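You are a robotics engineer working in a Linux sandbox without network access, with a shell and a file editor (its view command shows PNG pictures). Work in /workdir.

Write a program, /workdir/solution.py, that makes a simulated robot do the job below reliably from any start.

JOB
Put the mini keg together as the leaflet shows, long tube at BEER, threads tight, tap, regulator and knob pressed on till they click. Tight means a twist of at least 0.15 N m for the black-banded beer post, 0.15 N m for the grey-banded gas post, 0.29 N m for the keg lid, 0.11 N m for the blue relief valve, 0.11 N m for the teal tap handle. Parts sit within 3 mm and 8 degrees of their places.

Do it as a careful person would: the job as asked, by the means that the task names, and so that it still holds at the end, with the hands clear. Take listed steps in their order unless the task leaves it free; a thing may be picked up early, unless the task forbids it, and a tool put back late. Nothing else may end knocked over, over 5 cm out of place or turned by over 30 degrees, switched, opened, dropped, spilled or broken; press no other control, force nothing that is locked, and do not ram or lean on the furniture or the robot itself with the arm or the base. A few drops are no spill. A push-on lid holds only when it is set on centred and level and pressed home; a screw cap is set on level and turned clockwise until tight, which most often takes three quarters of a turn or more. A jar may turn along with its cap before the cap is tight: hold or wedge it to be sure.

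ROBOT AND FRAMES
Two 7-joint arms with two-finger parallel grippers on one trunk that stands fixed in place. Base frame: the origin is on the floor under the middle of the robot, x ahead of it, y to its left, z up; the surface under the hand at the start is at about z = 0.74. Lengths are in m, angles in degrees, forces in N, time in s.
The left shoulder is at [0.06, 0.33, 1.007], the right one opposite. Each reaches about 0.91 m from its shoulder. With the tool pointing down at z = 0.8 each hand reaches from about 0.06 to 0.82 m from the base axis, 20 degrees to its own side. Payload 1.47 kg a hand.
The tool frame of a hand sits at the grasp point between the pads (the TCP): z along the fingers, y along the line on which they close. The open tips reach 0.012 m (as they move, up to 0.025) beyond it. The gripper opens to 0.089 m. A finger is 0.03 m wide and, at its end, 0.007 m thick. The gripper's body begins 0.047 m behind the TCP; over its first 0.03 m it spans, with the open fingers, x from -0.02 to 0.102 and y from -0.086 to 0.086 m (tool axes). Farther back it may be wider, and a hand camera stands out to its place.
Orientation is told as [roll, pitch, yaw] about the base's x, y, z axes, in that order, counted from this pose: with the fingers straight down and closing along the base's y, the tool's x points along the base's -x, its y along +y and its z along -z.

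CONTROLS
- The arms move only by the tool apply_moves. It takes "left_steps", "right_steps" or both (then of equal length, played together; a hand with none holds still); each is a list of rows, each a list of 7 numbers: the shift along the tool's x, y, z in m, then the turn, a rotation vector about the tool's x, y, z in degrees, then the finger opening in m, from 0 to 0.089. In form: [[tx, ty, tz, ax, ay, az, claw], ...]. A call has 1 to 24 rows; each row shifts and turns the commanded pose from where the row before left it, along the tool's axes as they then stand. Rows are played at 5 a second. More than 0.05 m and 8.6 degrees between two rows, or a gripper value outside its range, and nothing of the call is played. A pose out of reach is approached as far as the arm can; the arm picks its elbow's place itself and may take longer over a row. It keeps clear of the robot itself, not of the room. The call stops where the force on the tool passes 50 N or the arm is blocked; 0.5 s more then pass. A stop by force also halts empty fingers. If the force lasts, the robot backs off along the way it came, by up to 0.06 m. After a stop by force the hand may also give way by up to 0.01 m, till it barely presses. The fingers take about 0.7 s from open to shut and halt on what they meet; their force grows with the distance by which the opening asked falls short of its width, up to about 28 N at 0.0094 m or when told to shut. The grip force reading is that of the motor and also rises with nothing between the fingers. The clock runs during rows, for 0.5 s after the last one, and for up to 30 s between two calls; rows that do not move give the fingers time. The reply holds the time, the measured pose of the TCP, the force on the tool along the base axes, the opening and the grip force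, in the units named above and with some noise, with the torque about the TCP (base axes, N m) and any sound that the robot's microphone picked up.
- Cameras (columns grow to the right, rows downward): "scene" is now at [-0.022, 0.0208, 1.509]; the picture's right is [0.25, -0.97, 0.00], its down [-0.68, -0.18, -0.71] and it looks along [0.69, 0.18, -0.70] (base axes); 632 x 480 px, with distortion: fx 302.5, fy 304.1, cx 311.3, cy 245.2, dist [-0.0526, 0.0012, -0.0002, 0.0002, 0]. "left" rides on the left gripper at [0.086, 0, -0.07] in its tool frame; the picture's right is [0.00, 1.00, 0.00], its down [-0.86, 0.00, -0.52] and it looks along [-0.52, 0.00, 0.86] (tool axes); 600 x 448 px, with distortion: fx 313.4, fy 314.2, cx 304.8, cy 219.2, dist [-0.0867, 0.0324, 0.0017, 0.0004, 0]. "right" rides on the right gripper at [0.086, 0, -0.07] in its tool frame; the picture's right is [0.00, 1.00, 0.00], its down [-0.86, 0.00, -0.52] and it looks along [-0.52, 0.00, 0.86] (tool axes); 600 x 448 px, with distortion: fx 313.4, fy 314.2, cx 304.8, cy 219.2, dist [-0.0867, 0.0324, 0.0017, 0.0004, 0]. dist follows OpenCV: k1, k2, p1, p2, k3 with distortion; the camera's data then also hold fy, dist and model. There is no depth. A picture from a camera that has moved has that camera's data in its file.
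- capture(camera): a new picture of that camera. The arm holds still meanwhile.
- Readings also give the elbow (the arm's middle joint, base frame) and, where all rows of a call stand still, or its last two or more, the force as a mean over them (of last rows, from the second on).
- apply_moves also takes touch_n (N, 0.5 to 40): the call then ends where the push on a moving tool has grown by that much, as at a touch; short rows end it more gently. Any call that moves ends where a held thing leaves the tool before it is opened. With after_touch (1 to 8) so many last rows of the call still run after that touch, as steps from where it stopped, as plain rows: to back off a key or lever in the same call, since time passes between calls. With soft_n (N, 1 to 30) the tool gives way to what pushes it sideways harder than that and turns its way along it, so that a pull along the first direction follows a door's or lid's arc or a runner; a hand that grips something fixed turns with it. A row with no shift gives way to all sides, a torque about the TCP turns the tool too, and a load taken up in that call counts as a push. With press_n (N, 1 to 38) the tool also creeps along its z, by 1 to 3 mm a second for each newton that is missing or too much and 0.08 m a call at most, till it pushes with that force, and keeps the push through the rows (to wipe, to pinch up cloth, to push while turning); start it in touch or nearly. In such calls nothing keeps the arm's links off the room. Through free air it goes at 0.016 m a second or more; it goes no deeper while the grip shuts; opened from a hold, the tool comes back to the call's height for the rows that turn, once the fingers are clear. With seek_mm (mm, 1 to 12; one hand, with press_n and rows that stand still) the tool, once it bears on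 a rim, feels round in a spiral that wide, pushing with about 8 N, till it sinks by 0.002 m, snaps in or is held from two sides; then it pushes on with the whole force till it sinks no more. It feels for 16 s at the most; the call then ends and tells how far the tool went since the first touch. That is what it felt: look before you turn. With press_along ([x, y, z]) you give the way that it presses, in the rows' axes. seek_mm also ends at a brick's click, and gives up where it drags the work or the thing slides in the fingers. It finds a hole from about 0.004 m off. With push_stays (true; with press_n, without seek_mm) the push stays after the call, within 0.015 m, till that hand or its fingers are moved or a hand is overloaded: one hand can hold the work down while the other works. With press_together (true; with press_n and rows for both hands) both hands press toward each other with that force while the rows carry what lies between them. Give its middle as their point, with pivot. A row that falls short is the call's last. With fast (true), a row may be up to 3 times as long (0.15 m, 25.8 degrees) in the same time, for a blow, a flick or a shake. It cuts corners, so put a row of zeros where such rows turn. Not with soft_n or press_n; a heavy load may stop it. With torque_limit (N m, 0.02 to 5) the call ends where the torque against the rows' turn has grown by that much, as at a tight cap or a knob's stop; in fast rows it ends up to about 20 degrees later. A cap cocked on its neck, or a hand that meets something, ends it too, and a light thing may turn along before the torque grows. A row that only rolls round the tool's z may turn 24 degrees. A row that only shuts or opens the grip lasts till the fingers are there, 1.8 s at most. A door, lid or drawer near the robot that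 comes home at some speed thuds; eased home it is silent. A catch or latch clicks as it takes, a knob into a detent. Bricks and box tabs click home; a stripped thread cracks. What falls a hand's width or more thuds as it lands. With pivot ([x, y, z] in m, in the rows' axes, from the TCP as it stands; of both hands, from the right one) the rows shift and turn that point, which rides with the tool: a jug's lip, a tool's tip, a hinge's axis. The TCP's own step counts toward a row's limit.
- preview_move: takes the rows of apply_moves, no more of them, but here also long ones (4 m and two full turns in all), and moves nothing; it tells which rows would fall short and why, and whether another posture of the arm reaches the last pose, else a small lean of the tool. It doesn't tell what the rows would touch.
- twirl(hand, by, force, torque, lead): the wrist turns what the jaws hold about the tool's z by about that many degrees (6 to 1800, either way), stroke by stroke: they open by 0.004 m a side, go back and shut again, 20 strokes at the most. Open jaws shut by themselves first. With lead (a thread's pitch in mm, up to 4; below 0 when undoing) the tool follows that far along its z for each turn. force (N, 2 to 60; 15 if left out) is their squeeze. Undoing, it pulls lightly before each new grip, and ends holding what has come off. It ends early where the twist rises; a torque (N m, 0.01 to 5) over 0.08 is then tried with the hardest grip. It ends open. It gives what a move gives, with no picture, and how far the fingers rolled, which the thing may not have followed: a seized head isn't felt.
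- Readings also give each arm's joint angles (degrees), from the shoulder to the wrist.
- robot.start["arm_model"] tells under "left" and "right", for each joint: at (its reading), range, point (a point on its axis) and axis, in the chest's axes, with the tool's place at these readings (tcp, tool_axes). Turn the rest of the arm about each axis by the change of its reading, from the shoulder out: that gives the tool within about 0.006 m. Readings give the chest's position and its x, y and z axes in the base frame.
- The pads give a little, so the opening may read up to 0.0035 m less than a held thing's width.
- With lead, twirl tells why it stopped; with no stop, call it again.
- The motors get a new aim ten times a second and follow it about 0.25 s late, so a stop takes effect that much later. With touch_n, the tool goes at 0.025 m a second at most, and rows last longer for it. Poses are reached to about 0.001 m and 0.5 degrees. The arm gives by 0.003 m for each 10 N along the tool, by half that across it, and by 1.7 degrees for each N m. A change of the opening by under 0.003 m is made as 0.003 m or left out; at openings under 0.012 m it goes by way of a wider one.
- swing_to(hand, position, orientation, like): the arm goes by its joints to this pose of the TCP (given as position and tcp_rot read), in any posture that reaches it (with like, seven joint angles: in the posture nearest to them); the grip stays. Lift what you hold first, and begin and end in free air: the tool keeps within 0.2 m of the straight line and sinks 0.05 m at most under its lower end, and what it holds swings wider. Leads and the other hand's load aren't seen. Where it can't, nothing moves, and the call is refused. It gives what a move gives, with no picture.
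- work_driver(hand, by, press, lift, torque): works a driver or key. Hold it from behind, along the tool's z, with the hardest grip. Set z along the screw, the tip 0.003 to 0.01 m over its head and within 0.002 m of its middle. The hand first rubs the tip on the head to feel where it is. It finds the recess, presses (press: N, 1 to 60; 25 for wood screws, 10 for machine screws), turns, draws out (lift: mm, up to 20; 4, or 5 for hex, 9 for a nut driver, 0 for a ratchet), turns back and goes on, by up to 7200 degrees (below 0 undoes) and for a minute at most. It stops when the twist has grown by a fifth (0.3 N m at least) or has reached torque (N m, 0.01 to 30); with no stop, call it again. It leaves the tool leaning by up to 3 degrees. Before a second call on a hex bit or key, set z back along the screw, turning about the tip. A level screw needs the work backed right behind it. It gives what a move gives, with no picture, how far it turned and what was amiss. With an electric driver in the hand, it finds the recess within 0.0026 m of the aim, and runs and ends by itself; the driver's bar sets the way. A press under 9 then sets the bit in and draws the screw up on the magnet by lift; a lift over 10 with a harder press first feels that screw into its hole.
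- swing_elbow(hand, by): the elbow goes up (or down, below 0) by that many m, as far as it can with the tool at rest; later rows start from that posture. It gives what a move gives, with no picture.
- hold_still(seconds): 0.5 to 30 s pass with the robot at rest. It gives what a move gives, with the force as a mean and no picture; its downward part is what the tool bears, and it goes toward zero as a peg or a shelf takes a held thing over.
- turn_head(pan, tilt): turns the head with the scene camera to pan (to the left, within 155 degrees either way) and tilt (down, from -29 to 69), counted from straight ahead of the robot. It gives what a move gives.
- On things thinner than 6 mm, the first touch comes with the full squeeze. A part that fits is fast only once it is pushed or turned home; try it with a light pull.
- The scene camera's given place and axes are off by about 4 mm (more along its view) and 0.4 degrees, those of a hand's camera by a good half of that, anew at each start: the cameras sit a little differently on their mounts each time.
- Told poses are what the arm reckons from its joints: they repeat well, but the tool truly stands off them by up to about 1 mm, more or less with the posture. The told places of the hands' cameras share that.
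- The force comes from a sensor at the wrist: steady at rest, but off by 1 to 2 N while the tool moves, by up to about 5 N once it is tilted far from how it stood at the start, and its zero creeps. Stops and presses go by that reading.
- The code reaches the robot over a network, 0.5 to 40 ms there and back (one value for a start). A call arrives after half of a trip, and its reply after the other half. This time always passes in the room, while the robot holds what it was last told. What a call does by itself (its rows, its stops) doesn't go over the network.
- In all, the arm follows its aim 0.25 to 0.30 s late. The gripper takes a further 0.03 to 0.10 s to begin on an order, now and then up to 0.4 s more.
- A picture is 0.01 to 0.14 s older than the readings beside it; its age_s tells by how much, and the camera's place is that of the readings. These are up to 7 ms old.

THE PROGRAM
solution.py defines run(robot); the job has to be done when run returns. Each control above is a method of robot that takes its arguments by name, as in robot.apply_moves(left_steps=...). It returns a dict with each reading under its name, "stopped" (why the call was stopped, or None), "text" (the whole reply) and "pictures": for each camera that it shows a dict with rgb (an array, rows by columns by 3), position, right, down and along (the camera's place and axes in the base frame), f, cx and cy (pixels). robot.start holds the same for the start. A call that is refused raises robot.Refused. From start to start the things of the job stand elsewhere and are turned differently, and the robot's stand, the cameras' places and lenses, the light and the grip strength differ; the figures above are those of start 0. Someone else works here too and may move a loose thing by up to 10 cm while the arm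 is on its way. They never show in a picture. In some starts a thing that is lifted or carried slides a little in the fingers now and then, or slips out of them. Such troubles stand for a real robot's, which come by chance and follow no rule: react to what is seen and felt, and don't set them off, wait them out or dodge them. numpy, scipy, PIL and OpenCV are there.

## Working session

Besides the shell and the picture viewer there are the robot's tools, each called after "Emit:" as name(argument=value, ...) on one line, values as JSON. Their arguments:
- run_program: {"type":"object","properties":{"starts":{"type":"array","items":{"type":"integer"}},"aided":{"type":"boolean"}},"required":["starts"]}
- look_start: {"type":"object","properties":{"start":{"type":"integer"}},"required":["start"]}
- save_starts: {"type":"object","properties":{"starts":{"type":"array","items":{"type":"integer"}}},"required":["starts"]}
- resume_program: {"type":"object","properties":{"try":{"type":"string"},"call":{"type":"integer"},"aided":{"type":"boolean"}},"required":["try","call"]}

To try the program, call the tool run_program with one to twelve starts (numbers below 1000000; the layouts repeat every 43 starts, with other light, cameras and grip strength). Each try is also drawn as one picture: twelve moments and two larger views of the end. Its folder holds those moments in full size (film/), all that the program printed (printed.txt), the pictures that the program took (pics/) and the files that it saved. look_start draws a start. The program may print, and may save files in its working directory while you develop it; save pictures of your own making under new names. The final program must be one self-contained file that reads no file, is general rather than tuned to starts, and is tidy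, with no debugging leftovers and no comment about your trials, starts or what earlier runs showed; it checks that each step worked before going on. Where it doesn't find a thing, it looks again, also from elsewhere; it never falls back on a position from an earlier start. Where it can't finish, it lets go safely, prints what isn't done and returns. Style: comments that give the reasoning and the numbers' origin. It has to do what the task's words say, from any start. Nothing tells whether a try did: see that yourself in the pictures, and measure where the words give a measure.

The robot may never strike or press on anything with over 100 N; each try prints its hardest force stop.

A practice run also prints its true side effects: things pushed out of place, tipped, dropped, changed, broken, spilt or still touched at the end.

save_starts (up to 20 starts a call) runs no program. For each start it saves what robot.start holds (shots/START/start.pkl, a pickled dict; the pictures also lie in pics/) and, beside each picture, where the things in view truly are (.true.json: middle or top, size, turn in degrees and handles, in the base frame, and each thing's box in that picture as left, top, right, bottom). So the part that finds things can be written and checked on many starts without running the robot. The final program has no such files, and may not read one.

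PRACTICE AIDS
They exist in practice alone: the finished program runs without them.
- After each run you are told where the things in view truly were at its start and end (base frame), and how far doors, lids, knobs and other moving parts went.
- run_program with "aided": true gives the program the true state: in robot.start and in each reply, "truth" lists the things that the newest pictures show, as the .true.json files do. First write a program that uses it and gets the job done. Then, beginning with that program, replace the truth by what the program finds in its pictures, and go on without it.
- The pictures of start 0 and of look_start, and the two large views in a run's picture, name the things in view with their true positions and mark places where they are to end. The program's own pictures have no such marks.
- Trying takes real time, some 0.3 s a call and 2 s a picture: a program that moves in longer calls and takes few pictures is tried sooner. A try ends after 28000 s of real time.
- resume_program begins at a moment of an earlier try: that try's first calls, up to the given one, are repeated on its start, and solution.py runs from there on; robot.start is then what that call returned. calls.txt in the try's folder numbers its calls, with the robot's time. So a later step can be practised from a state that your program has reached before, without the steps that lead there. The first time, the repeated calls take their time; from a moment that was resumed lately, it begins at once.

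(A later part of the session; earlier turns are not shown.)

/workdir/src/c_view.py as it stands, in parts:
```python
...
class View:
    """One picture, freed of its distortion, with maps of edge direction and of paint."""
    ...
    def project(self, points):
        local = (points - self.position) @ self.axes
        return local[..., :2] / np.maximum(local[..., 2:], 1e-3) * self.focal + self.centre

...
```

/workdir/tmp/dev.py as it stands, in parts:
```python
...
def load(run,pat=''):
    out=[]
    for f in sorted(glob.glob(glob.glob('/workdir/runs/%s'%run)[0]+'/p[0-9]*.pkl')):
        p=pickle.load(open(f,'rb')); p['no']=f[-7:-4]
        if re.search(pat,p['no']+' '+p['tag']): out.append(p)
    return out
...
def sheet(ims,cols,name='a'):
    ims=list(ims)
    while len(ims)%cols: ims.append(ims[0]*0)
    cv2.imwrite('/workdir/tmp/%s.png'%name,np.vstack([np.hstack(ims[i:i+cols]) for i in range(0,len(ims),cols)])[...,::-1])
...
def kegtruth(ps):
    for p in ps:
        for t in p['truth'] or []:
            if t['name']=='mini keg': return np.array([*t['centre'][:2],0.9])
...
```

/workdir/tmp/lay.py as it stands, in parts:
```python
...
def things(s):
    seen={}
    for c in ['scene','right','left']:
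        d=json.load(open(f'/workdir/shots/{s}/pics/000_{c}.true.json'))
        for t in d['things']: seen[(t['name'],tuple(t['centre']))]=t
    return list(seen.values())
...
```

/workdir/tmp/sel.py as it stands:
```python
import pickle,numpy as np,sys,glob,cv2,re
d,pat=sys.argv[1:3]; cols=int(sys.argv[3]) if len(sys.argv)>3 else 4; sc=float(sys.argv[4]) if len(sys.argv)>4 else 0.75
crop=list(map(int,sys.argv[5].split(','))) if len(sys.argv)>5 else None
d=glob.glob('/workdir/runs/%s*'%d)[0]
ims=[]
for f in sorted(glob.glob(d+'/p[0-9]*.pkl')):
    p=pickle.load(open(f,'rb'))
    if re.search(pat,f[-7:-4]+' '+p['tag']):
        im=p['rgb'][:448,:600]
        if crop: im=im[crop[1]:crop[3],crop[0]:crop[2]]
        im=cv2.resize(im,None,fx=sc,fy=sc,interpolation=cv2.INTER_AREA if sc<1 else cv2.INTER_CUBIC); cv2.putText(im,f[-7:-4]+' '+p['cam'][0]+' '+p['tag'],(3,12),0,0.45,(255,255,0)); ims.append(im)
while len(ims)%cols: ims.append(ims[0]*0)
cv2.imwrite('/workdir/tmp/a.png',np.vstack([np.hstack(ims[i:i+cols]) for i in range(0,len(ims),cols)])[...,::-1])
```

View /workdir/start0/pics/000_scene.png

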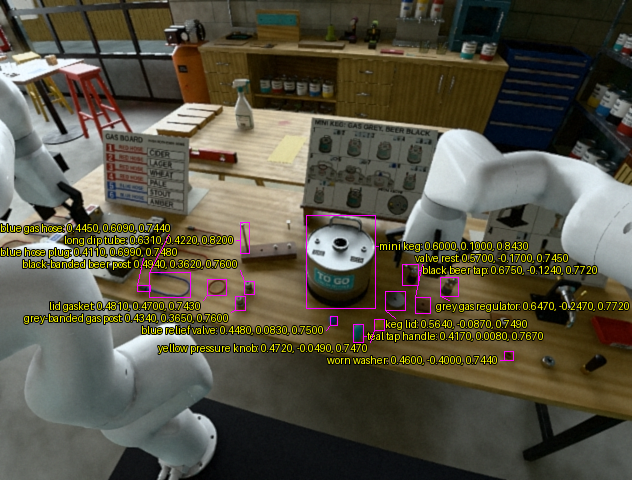

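```bash
cd /workdir && for r in 009 010 011 012 013 014; do echo "== $r"; sed -n '/^def run/,$p' runs/${r}_start14/solution.py; done
```

```text
== 009
def run(robot):
    b = X(robot); h='left'
    b.go('right',[0.35,-0.4,1.05],0,0,quiet=True); b.go('left',[0.35,0.4,1.05],0,0,quiet=True)
    z=b.pick(h,'long dip tube',[0.587,0.328],0.885,0.03,90); d=z-0.748
    b.put(h,'long dip tube',BEER,0.912+d+0.003,0.912+d-0.145,20,high=1.085); b.leave(h,'long dip tube',0.03)
    z=b.pick(h,'short dip tube',[0.692,0.116],0.775,0.03,60); d=z-0.74
    b.put(h,'short dip tube',GAS,0.912+d+0.003,0.912+d-0.04,20); b.leave(h,'short dip tube',0.03)
    for xy,port in (([0.598,0.232],BEER),([0.604,0.185],GAS)):
        z=b.pick(h,'poppet',xy,0.773,0.03,0); d=z-0.76
        b.put(h,'poppet',port,0.918+d+0.003,0.918+d-0.012,20); b.leave(h,'poppet',0.03)
    z=b.pick(h,'grey-banded gas post',[0.479,0.225],0.767,0.045,120); d=z-0.74
    b.put(h,'grey-banded gas post',GAS,0.938+d+0.003,0.898+d,20)
    b.twirl(h,by=360,force=20,torque=0.2,lead=1.5); b.cap(h,'tw'); b.tell('grey-banded gas post')
    b.twirl(h,by=360,force=20,torque=0.2,lead=1.5); b.cap(h,'tw'); b.tell('grey-banded gas post')
== 010
def run(robot):
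    b = X(robot); h='left'
    b.twirl(h,by=720,force=20,torque=0.2,lead=1.5); print(b.last['text']); b.cap(h,'tw'); b.tell('grey-banded gas post')
    b.leave(h,'grey-banded gas post',0.04)
    n='black-banded beer post'
    z=b.pick(h,n,[0.717,0.289],0.767,0.045,60); d=z-0.74
    b.put(h,n,BEER+[0.001,0],0.938+d+0.003,0.898+d,20)
    b.twirl(h,by=1800,force=20,torque=0.2,lead=1.5); b.cap(h,'tw'); b.tell(n)
    b.leave(h,n,0.04)
    n='lid gasket'; xy=np.array([0.341,0.116]); b.go(h,[*xy,1.0],90,0,claw=0.07,quiet=True)
    for w in (0.055,0.05,0.04,0.03):
        z=0.7405+tipz(w)
        b.go(h,[*xy,z+0.03],claw=0.07,wait=2,quiet=True); xy=np.array([t for t in b.cap(h,'x')['truth'] if t['name']==n][0]['centre'][:2]); b.go(h,[*xy,z],wait=2,quiet=True); b.grip(h,w,3); b.cap(h,'g%.3f'%w)
        b.go(h,[*xy,z+0.01],wait=4,step=0.005); b.cap(h,'gl%.3f'%w); b.tell(n); b.go(h,[*xy,z],wait=2,quiet=True); b.grip(h,0.07)
    z=0.741+tipz(0.01); p=xy+[0.0255,0]
    b.go(h,[*p,z+0.03],claw=0.022,wait=2,quiet=True); b.go(h,[*p,z],wait=2,quiet=True); b.grip(h,0.0,3); b.cap(h,'gwall'); b.go(h,[*p,z+0.02],wait=4,step=0.005); b.cap(h,'gl wall'); b.tell(n)
== 011
def run(robot):
    b = X(robot); h='left'
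    b.go(h,[*BEER,0.957],20,0,wait=2)
    b.twirl(h,by=720,force=20,torque=0.22,lead=1.5); b.leave(h,'black-banded beer post',0.04); b.go(h,[0.5,0.1,1.05],20,0); b.elbow(h)
    n='lid gasket'; xy=np.array([0.341,0.116]); b.go(h,[*xy,1.0],90,0,claw=0.022)
    z=0.741+tipz(0.01); p=xy+[0.0245,0]
    b.go(h,[*p,z+0.03],wait=2,quiet=True); b.go(h,[*p,z+0.01],wait=2,quiet=True); b.go(h,[*p,z],wait=2); b.grip(h,0.0,3); b.cap(h,'gwall'); b.tell(n); b.go(h,[*p,z+0.02],wait=4,step=0.005); b.cap(h,'gl wall'); b.tell(n)
    g=np.array([t for t in b.shot['truth'] if t['name']==n][0]['centre'])-b.pose(h)[0]; print(g)
    b.go(h,[0.36,0.116,1.0],quiet=True)
    b.put(h,n,NECK-g[:2],0.916+z-0.74+0.003,0.91+z-0.74,90,n=1.5,high=1.0); b.leave(h,n,0.02)
    b.go(h,[0.35,0.4,1.05],0,0,quiet=True)
    h='right'; n='keg lid'
    z=b.pick(h,n,[0.588,-0.285],0.748,0.08,-90,g=0.058); d=z-0.74
    b.put(h,n,NECK,0.916+d+0.003,0.9+d,0,high=1.0)
    b.twirl(h,by=1440,force=20,torque=0.42,lead=1.5); b.cap(h,'tw'); b.tell(n); b.leave(h,n,0.07); b.go(h,[0.5,-0.1,1.05],0,0); b.elbow(h)
    n='blue relief valve'
    z=b.pick(h,n,[0.401,-0.086],0.75,0.04,-130); d=z-0.74
    b.put(h,n,NECK,0.924+d+0.003,0.91+d,0,high=1.0)
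    b.twirl(h,by=1440,force=20,torque=0.16,lead=1.0); b.cap(h,'tw'); b.tell(n); b.leave(h,n,0.04); b.go(h,[0.5,-0.1,1.05],0,0); b.elbow(h)
    for n,xy,phi,port in (('black beer tap',[0.637,-0.17],-145,BEER),('grey gas regulator',[0.671,-0.253],-94,GAS)):
        z=b.pick(h,n,xy,0.778,0.05,phi); d=z-0.74
        b.put(h,n,port,0.94+d+0.003,0.915+d,0 if 'tap' in n else 180,n=3,high=1.03)
        for k in range(6):
            p=b.pose(h)[0]; b.play(h,[(b.cmd[h][0]-[0,0,0.0015],b.cmd[h][1])]*3); b.say(h,'press z=%.4f'%b.pose(h)[0][2])
            if b.last['right_contact_force'][2]>28: break
        b.cap(h,n+' pressed'); b.tell(n); b.leave(h,n,0.05)
== 012
def run(robot):
    b = X(robot); h='right'; b.claw[h]=0.0
    n='black beer tap'
    b.say(h,'start %s'%b.pose(h)[0])
    p=b.pose(h)[0]
    b.go(h,[p[0],p[1],0.99],touch_n=2,step=0.003)
    b.play(h,[b.cmd[h]]*10,press_n=20,seek_mm=4); b.say(h,'seek %s'%b.pose(h)[0]); print(b.last['text']); b.sync(h)
    b.cap(h,'seek'); b.tell(n)
    b.play(h,[b.cmd[h]]*10,press_n=30); b.say(h,'press %s'%b.pose(h)[0]); print(b.last['text']); b.sync(h)
    b.cap(h,'press'); b.tell(n)
    b.leave(h,n,0.05)
    b.go(h,[0.5,-0.1,1.08],0,0); b.elbow(h)
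    n='grey gas regulator'
    z=b.pick(h,n,[0.671,-0.253],0.760,0.05,-94); d=z-0.74
    b.put(h,n,GAS,0.94+d+0.003,0.915+d,180,n=2,high=1.08)
    b.play(h,[b.cmd[h]]*10,press_n=20,seek_mm=4); b.say(h,'seek %s'%b.pose(h)[0]); print(b.last['text']); b.sync(h)
    b.cap(h,'seek'); b.tell(n)
    b.play(h,[b.cmd[h]]*10,press_n=30); b.say(h,'press %s'%b.pose(h)[0]); print(b.last['text']); b.sync(h)
    b.cap(h,'press'); b.tell(n)
    b.leave(h,n,0.05)
    b.go(h,[0.5,-0.1,1.1],0,0); b.elbow(h)
    b.cap('scene'); 
    for t in b.shot['truth']: print(t)
== 013
def run(robot):
    b = X(robot); h='right'
    u=lambda a:np.array([np.cos(np.radians(a)),np.sin(np.radians(a))])
    for n,xy,phi,port,off,f in (('black beer tap',[0.637,-0.17],-145,BEER,-0.016*u(35),0),('grey gas regulator',[0.671,-0.253],-94,GAS,-0.0045*u(-94),180)):
        z=b.pick(h,n,xy,0.760,0.05,phi,off=off); d=z-0.74
        b.put(h,n,port,0.94+d+0.003,0.915+d,f,n=3,high=1.08)
        for F in (6,10,14,18,22,26):
            b.play(h,[b.cmd[h]]*5,press_n=F); b.say(h,'press %s %s'%(F,b.pose(h)[0])); b.sync(h)
            if 'heard' in b.last['text']: break
        b.cap(h,n+' press'); b.tell(n)
        b.leave(h,n,0.05)
        b.go(h,[0.5,-0.1,1.1],0,0); b.elbow(h)
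    n='teal tap handle'
    z=b.pick(h,n,[0.521,-0.216],0.770,0.05,0); d=z-0.74
    b.put(h,n,BEER,0.991+d+0.003,0.97+d,0,n=2,high=1.1)
    for i in range(3):
        b.twirl(h,by=1440,force=20,torque=0.16,lead=1.25); b.cap(h,'tw'); b.tell(n); b.tell('black beer tap')
        if b.last['stopped']: break
    b.leave(h,n,0.05,z=1.12); b.go(h,[0.45,-0.15,1.12],0,0); b.elbow(h)
    n='yellow pressure knob'
    z=b.pick(h,n,[0.411,-0.217],0.743,0.05,0); d=z-0.74
    b.go(h,[0.42,0.0,1.1]); 
    b.put(h,n,GAS,0.991+d+0.003,0.97+d,90,n=2,high=1.1)
    for F in (4,6,10,14,18,22,26):
        b.play(h,[b.cmd[h]]*5,press_n=F); b.say(h,'press %s %s'%(F,b.pose(h)[0])); b.sync(h)
        if 'heard' in b.last['text']: break
    b.cap(h,n+' press'); b.tell(n)
    b.leave(h,n,0.05,z=1.12)
    b.go(h,[0.35,-0.1,1.12],0,0); b.cap(h,'end')
    b.cap('scene'); 
    for t in b.shot['truth']: print(t)
== 014
def run(robot):
    b = X(robot); h='right'
    curve(b,h,'blue relief valve',NECK,0.955,0.04,30,24,6)
    curve(b,h,'black-banded beer post',BEER,0.953,0.04,30,24,6)
    curve(b,h,'keg lid',NECK,0.935,0.075,30,24,6)
```

```bash
cd /workdir && python3 tmp/sel.py 015_start0 '' 4 0.66
```

```text
(no output)
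```

View /workdir/tmp/a.png

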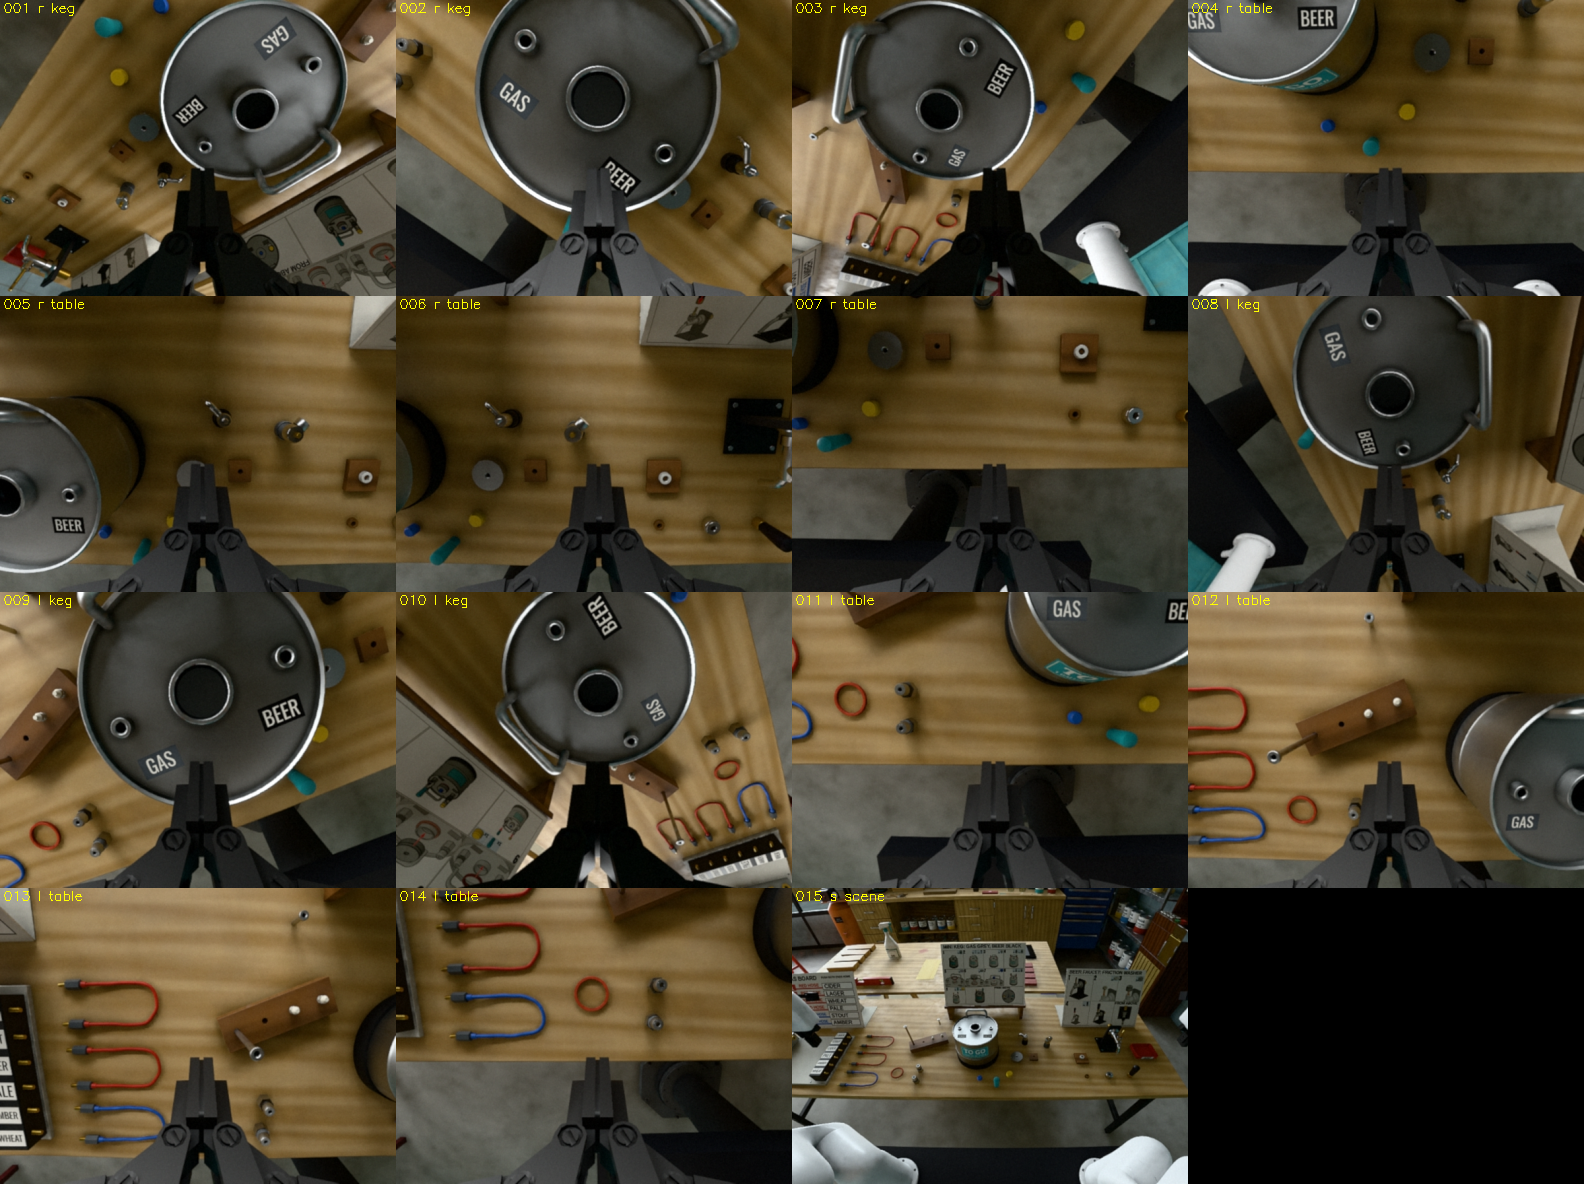

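```bash
cd /workdir && python3 - <<'E'
import sys; sys.path.insert(0,'tmp')
from lay import things
import numpy as np
R={}
for s in range(32):
    T=things(s); k=[t for t in T if t['name']=='mini keg']
    if not k: continue
    k=np.array(k[0]['centre'])
    for t in T:
        R.setdefault(t['name'],[]).append([*(np.array(t['centre'])-k)[:2],*t['foot_top_z'],*t['size'][:2]] if 'foot_top_z' in t else [*(np.array(t['centre'])-k)[:2],t['centre'][2],t['centre'][2],0,0])
np.set_printoptions(precision=3,suppress=True,linewidth=200)
for n,v in R.items():
    v=np.array(v); print('%-28s'%n[:28],len(v),'x %.2f..%.2f y %.2f..%.2f z %.3f..%.3f'%(v[:,0].min(),v[:,0].max(),v[:,1].min(),v[:,1].max(),v[:,2].min(),v[:,3].max()),v[0,4:])
E
grep -n "gap" runs/014_start14/printed.txt | cut -c1-200 | head -30
```

```text
long dip tube                30 x -0.03..0.11 y 0.28..0.36 z 0.748..0.893 [0.014 0.014]
poppet                       59 x -0.01..0.13 y 0.15..0.27 z 0.760..0.785 [0.012 0.012]
lid gasket                   30 x -0.21..0.16 y -0.16..0.40 z 0.740..0.746 [0.058 0.058]
black-banded beer post       29 x -0.20..0.17 y -0.16..0.38 z 0.740..0.780 [0.024 0.028]
black beer tap               30 x -0.09..0.17 y -0.30..-0.08 z 0.740..0.804 [0.032 0.064]
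grey-banded gas post         27 x -0.19..0.22 y -0.04..0.42 z 0.740..0.780 [0.024 0.028]
grey gas regulator           30 x -0.12..0.23 y -0.40..-0.17 z 0.740..0.803 [0.032 0.041]
keg lid                      29 x -0.19..0.22 y -0.39..0.06 z 0.740..0.758 [0.058 0.058]
blue relief valve            27 x -0.20..0.17 y -0.36..0.05 z 0.740..0.761 [0.021 0.021]
teal tap handle              29 x -0.21..0.19 y -0.39..0.04 z 0.740..0.795 [0.026 0.026]
yellow pressure knob         30 x -0.21..0.05 y -0.38..-0.15 z 0.740..0.755 [0.028 0.027]
valve rest                   28 x -0.03..-0.03 y -0.27..-0.27 z 0.740..0.750 [0.04 0.04]
mini keg                     30 x 0.00..0.00 y 0.00..0.00 z 0.740..0.947 [0.204 0.204]
blue hose plug               2 x -0.19..-0.19 y 0.60..0.60 z 0.740..0.756 [0.018 0.016]
blue gas hose                2 x -0.16..-0.15 y 0.51..0.51 z 0.744..0.744 [0. 0.]
worn washer                  5 x -0.14..-0.14 y -0.50..-0.50 z 0.740..0.748 [0.02  0.019]
short dip tube               29 x -0.03..0.23 y 0.08..0.38 z 0.735..0.779 [0.014 0.014]
new washer                   3 x -0.04..-0.04 y -0.50..-0.50 z 0.752..0.760 [0.02  0.019]
tube stand                   20 x -0.01..0.12 y 0.22..0.29 z 0.740..0.768 [0.19 0.06]
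red gas hose                 1 x -0.04..-0.04 y 0.51..0.51 z 0.744..0.744 [0. 0.]
leaflet                      1 x 0.31..0.31 y 0.00..0.00 z 0.840..1.105 [0.42  0.193]
1:t578.9 r grip 0.000 err [-0.1 -0.5 -0.1] F [-0.6, -2.6, 0.5] T [-0.02, 0.01, -0.02] gap 0.0208 23.7  
35:t613.4 r grip 0.040 err [0.  0.1 0. ] F [0.3, -0.1, 0.3] T [0.02, 0.03, -0.01] gap 0.0396 0.1  
37:t623.2 r grip 0.000 err [-0.8 -0.8 -0.1] F [1.1, -1.2, 0.4] T [-0.07, 0.03, 0.01] gap 0.0192 24.0  
71:t657.4 r grip 0.040 err [0. 0. 0.] F [0.4, -0.3, 0.4] T [0.05, 0.05, 0.0] gap 0.0404 0.1  
73:t667.1 r grip 0.000 err [-0.2 -0.4  1. ] F [0.0, -0.2, 0.5] T [0.13, 0.1, 0.04] gap 0.0571 23.6  
107:t701.5 r grip 0.075 err [-0.1 -0.2  0. ] F [0.5, 0.1, 0.4] T [0.0, 0.06, -0.01] gap 0.0751 0.1  
```

```bash
cd /workdir && grep -n -i "left the tool" runs/00[67]_start6/printed.txt | cut -c1-400; grep -n "grip 0.000" runs/0{09,10,11,13}_start14/printed.txt | cut -c1-190; grep -i "twirl" runs/0{09,10,11,13}_start14/printed.txt | cut -c1-520
```

```text
runs/007_start6/printed.txt:38:t262.8 r go [ 0.36  -0.08   1.037] -90 0 err [0. 0. 0.] F [-0.5, -0.3, 0.1] T [0.04, -0.06, -0.01] gap 0.0 22.2 stopped in row 9 (right hand): the held thing left the tool; the commanded pose is now the measured one ['heard: thud', 'stopped in row 9 (right hand): the held thing left the tool; the commanded pose is now the measured one']
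runs/009_start14/printed.txt:1:t19.5 l grip 0.000 err [0.2    0.     0.0091] F [0.0, -0.2, 0.2] T [0.03, 0.03, 0.01] gap 0.0144 24.0  
runs/009_start14/printed.txt:7:t50.4 l grip 0.000 err [-0.3     0.4    -0.5909] F [0.0, -0.2, 0.0] T [0.03, 0.0, 0.0] gap 0.0144 24.2  
runs/009_start14/printed.txt:13:t73.6 l grip 0.000 err [-0.3     0.      0.5091] F [0.2, -0.4, 0.2] T [0.05, 0.03, 0.0] gap 0.012 24.2  
runs/009_start14/printed.txt:19:t95.8 l grip 0.000 err [-0.4    -0.5     0.2091] F [0.0, -0.3, 0.2] T [0.05, 0.0, 0.0] gap 0.012 24.6  
runs/009_start14/printed.txt:28:t117.3 l grip 0.000 err [-0.2     0.4    -0.2909] F [0.2, -0.2, 0.0] T [0.03, 0.02, 0.0] gap 0.0192 24.0  
runs/010_start14/printed.txt:30:t223.2 l grip 0.000 err [-0.8    -0.2    -0.6909] F [0.4, 0.0, 0.1] T [0.01, 0.08, 0.0] gap 0.0196 24.5  
runs/010_start14/printed.txt:54:t340.4 l grip 0.000 err [-7.5     3.4     4.2456] F [6.9, 1.5, 13.7] T [-0.11, -0.17, 0.06] gap 0.0 18.1  
runs/011_start14/printed.txt:9:t374.6 l grip 0.000 err [0.5    0.     0.4456] F [0.3, -0.1, 0.3] T [0.02, 0.05, -0.01] gap 0.0092 24.1  
runs/011_start14/printed.txt:19:t402.6 r grip 0.000 err [-0.1     0.7     0.0652] F [0.4, -0.3, 0.1] T [0.05, 0.05, -0.01] gap 0.058 24.3  
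runs/011_start14/printed.txt:29:t494.0 r grip 0.000 err [-0.7     0.6    -0.3909] F [0.1, -0.2, 0.5] T [0.03, 0.01, -0.01] gap 0.0208 23.9  
runs/011_start14/printed.txt:39:t584.7 r grip 0.000 err [ 0.1    -0.4     0.6091] F [0.4, -0.3, 0.3] T [0.02, 0.02, -0.01] gap 0.0204 23.8  
runs/011_start14/printed.txt:52:t616.0 r grip 0.000 err [0.2    0.4    0.1091] F [0.2, 0.2, 0.9] T [0.0, 0.07, -0.02] gap 0.0281 23.5  
runs/013_start14/printed.txt:1:t584.9 r grip 0.000 err [ 0.1064 -0.4228  0.2091] F [-0.1, -0.2, 0.5] T [0.05, -0.01, 0.0] gap 0.0268 23.9  
runs/013_start14/printed.txt:15:t620.2 r grip 0.000 err [-0.2139  0.711  -0.1909] F [0.4, 0.2, 0.2] T [-0.03, 0.02, -0.01] gap 0.0276 23.4  
runs/013_start14/printed.txt:28:t661.8 r grip 0.000 err [-0.2    -0.2     0.2091] F [0.1, 0.0, 0.6] T [0.01, 0.03, -0.01] gap 0.0256 23.6  
runs/013_start14/printed.txt:42:t771.5 r grip 0.000 err [-0.1     0.3     0.4091] F [0.7, -0.1, 0.3] T [0.01, 0.1, 0.0] gap 0.0276 23.9  
runs/009_start14/printed.txt:t148.6 l twirl {'by': 360, 'force': 20, 'torque': 0.2, 'lead': 1.5} z=0.9544 err [0. 0. 0.] F [0.2, -0.2, 0.1] T [0.04, 0.03, 0.0] gap 0.0293 0.1  ['fingers rolled: 360.0', 'strokes: 3']
runs/009_start14/printed.txt:t175.5 l twirl {'by': 360, 'force': 20, 'torque': 0.2, 'lead': 1.5} z=0.9533 err [0. 0. 0.] F [0.2, -0.1, 0.0] T [0.02, 0.02, 0.0] gap 0.0293 0.1  ['fingers rolled: 360.0', 'strokes: 3']
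runs/010_start14/printed.txt:t209.3 l twirl {'by': 720, 'force': 20, 'torque': 0.2, 'lead': 1.5} z=0.9529 err [0. 0. 0.] F [0.1, -0.1, 0.2] T [0.03, 0.01, 0.0] gap 0.0295 0.1 the twist at the wrist rose to the torque asked for ['fingers rolled: 343.0', 'strokes: 4']
runs/010_start14/printed.txt:t297.4 l twirl {'by': 1800, 'force': 20, 'torque': 0.2, 'lead': 1.5} z=0.9586 err [0. 0. 0.] F [0.4, -0.2, 0.1] T [0.04, 0.07, 0.0] gap 0.0304 0.0  ['fingers rolled: 1140.0', 'strokes: 7']
runs/011_start14/printed.txt:t359.3 l twirl {'by': 720, 'force': 20, 'torque': 0.22, 'lead': 1.5} z=0.9548 err [0. 0. 0.] F [0.1, -0.4, 0.4] T [0.07, 0.02, 0.0] gap 0.0295 0.0 the twist at the wrist rose to the torque asked for ['fingers rolled: 434.0', 'strokes: 7']
runs/011_start14/printed.txt:t475.3 r twirl {'by': 1440, 'force': 20, 'torque': 0.42, 'lead': 1.5} z=0.9393 err [0. 0. 0.] F [0.2, -0.2, 0.0] T [0.02, 0.03, -0.02] gap 0.0732 0.1  ['fingers rolled: 1030.0', 'strokes: 7']
runs/011_start14/printed.txt:t566.2 r twirl {'by': 1440, 'force': 20, 'torque': 0.16, 'lead': 1.0} z=0.9548 err [0. 0. 0.] F [0.2, -0.4, 0.0] T [0.06, 0.01, 0.0] gap 0.0316 0.0  ['fingers rolled: 1030.0', 'strokes: 7']
runs/013_start14/printed.txt:t732.2 r twirl {'by': 1440, 'force': 20, 'torque': 0.16, 'lead': 1.25} z=1.0414 err [0. 0. 0.] F [0.5, 0.0, 0.0] T [0.0, 0.05, -0.01] gap 0.0372 0.1  ['fingers rolled: 1030.0', 'strokes: 7']
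runs/013_start14/printed.txt:t756.0 r twirl {'by': 1440, 'force': 20, 'torque': 0.16, 'lead': 1.25} z=1.0409 err [0. 0. 0.] F [0.5, -0.4, 0.2] T [0.06, 0.06, 0.0] gap 0.0379 0.0 the twist at the wrist rose to the torque asked for ['fingers rolled: 132.0', 'strokes: 3']
```

```bash
cd /workdir && cat > tmp/t13.py <<'E'
exec(open('/workdir/tmp/dev.py').read())
ims=[]
for st in (0,21):
  allp=load('015_start%d'%st); k=kegtruth(allp)
  for p in allp:
    for t in p['truth']:
        if t['name']=='leaflet': L=t
  print(k,L)
  for p in [p for p in allp if p['tag']=='keg' and p['no'] in('001','010')]+[allp[-1]]:
    v=View(p); im=np.ascontiguousarray((255*(v.rgb.clip(0,255)/255)**0.7).astype(np.uint8))
    for x,z,c in ((0.22,0.84,(255,0,0)),(0.26,0.84,(0,255,0)),(0.26,0.74,(0,255,255)),(0.36,1.105,(255,0,255))):
        for y in np.linspace(-0.21,0.21,22):
            q=v.project(np.array([k[0]+x,k[1]+y,z]))
            if abs(q).max()<2000: cv2.circle(im,tuple(int(a) for a in q),2,c,-1)
    ims.append(im[:448,:600])
sheet(ims,3)
E
python3 tmp/t13.py
```

```text
[0.6 0.1 0.9] {'name': 'leaflet', 'centre': [0.938, 0.074, 0.973], 'size': [0.42, 0.193, 0.265], 'yaw': -89.0, 'tilt': 0, 'foot_top_z': [0.84, 1.105]}
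[0.55 0.1  0.9 ] {'name': 'leaflet', 'centre': [0.863, 0.103, 0.973], 'size': [0.42, 0.193, 0.265], 'yaw': -90.0, 'tilt': 0, 'foot_top_z': [0.84, 1.105]}
```

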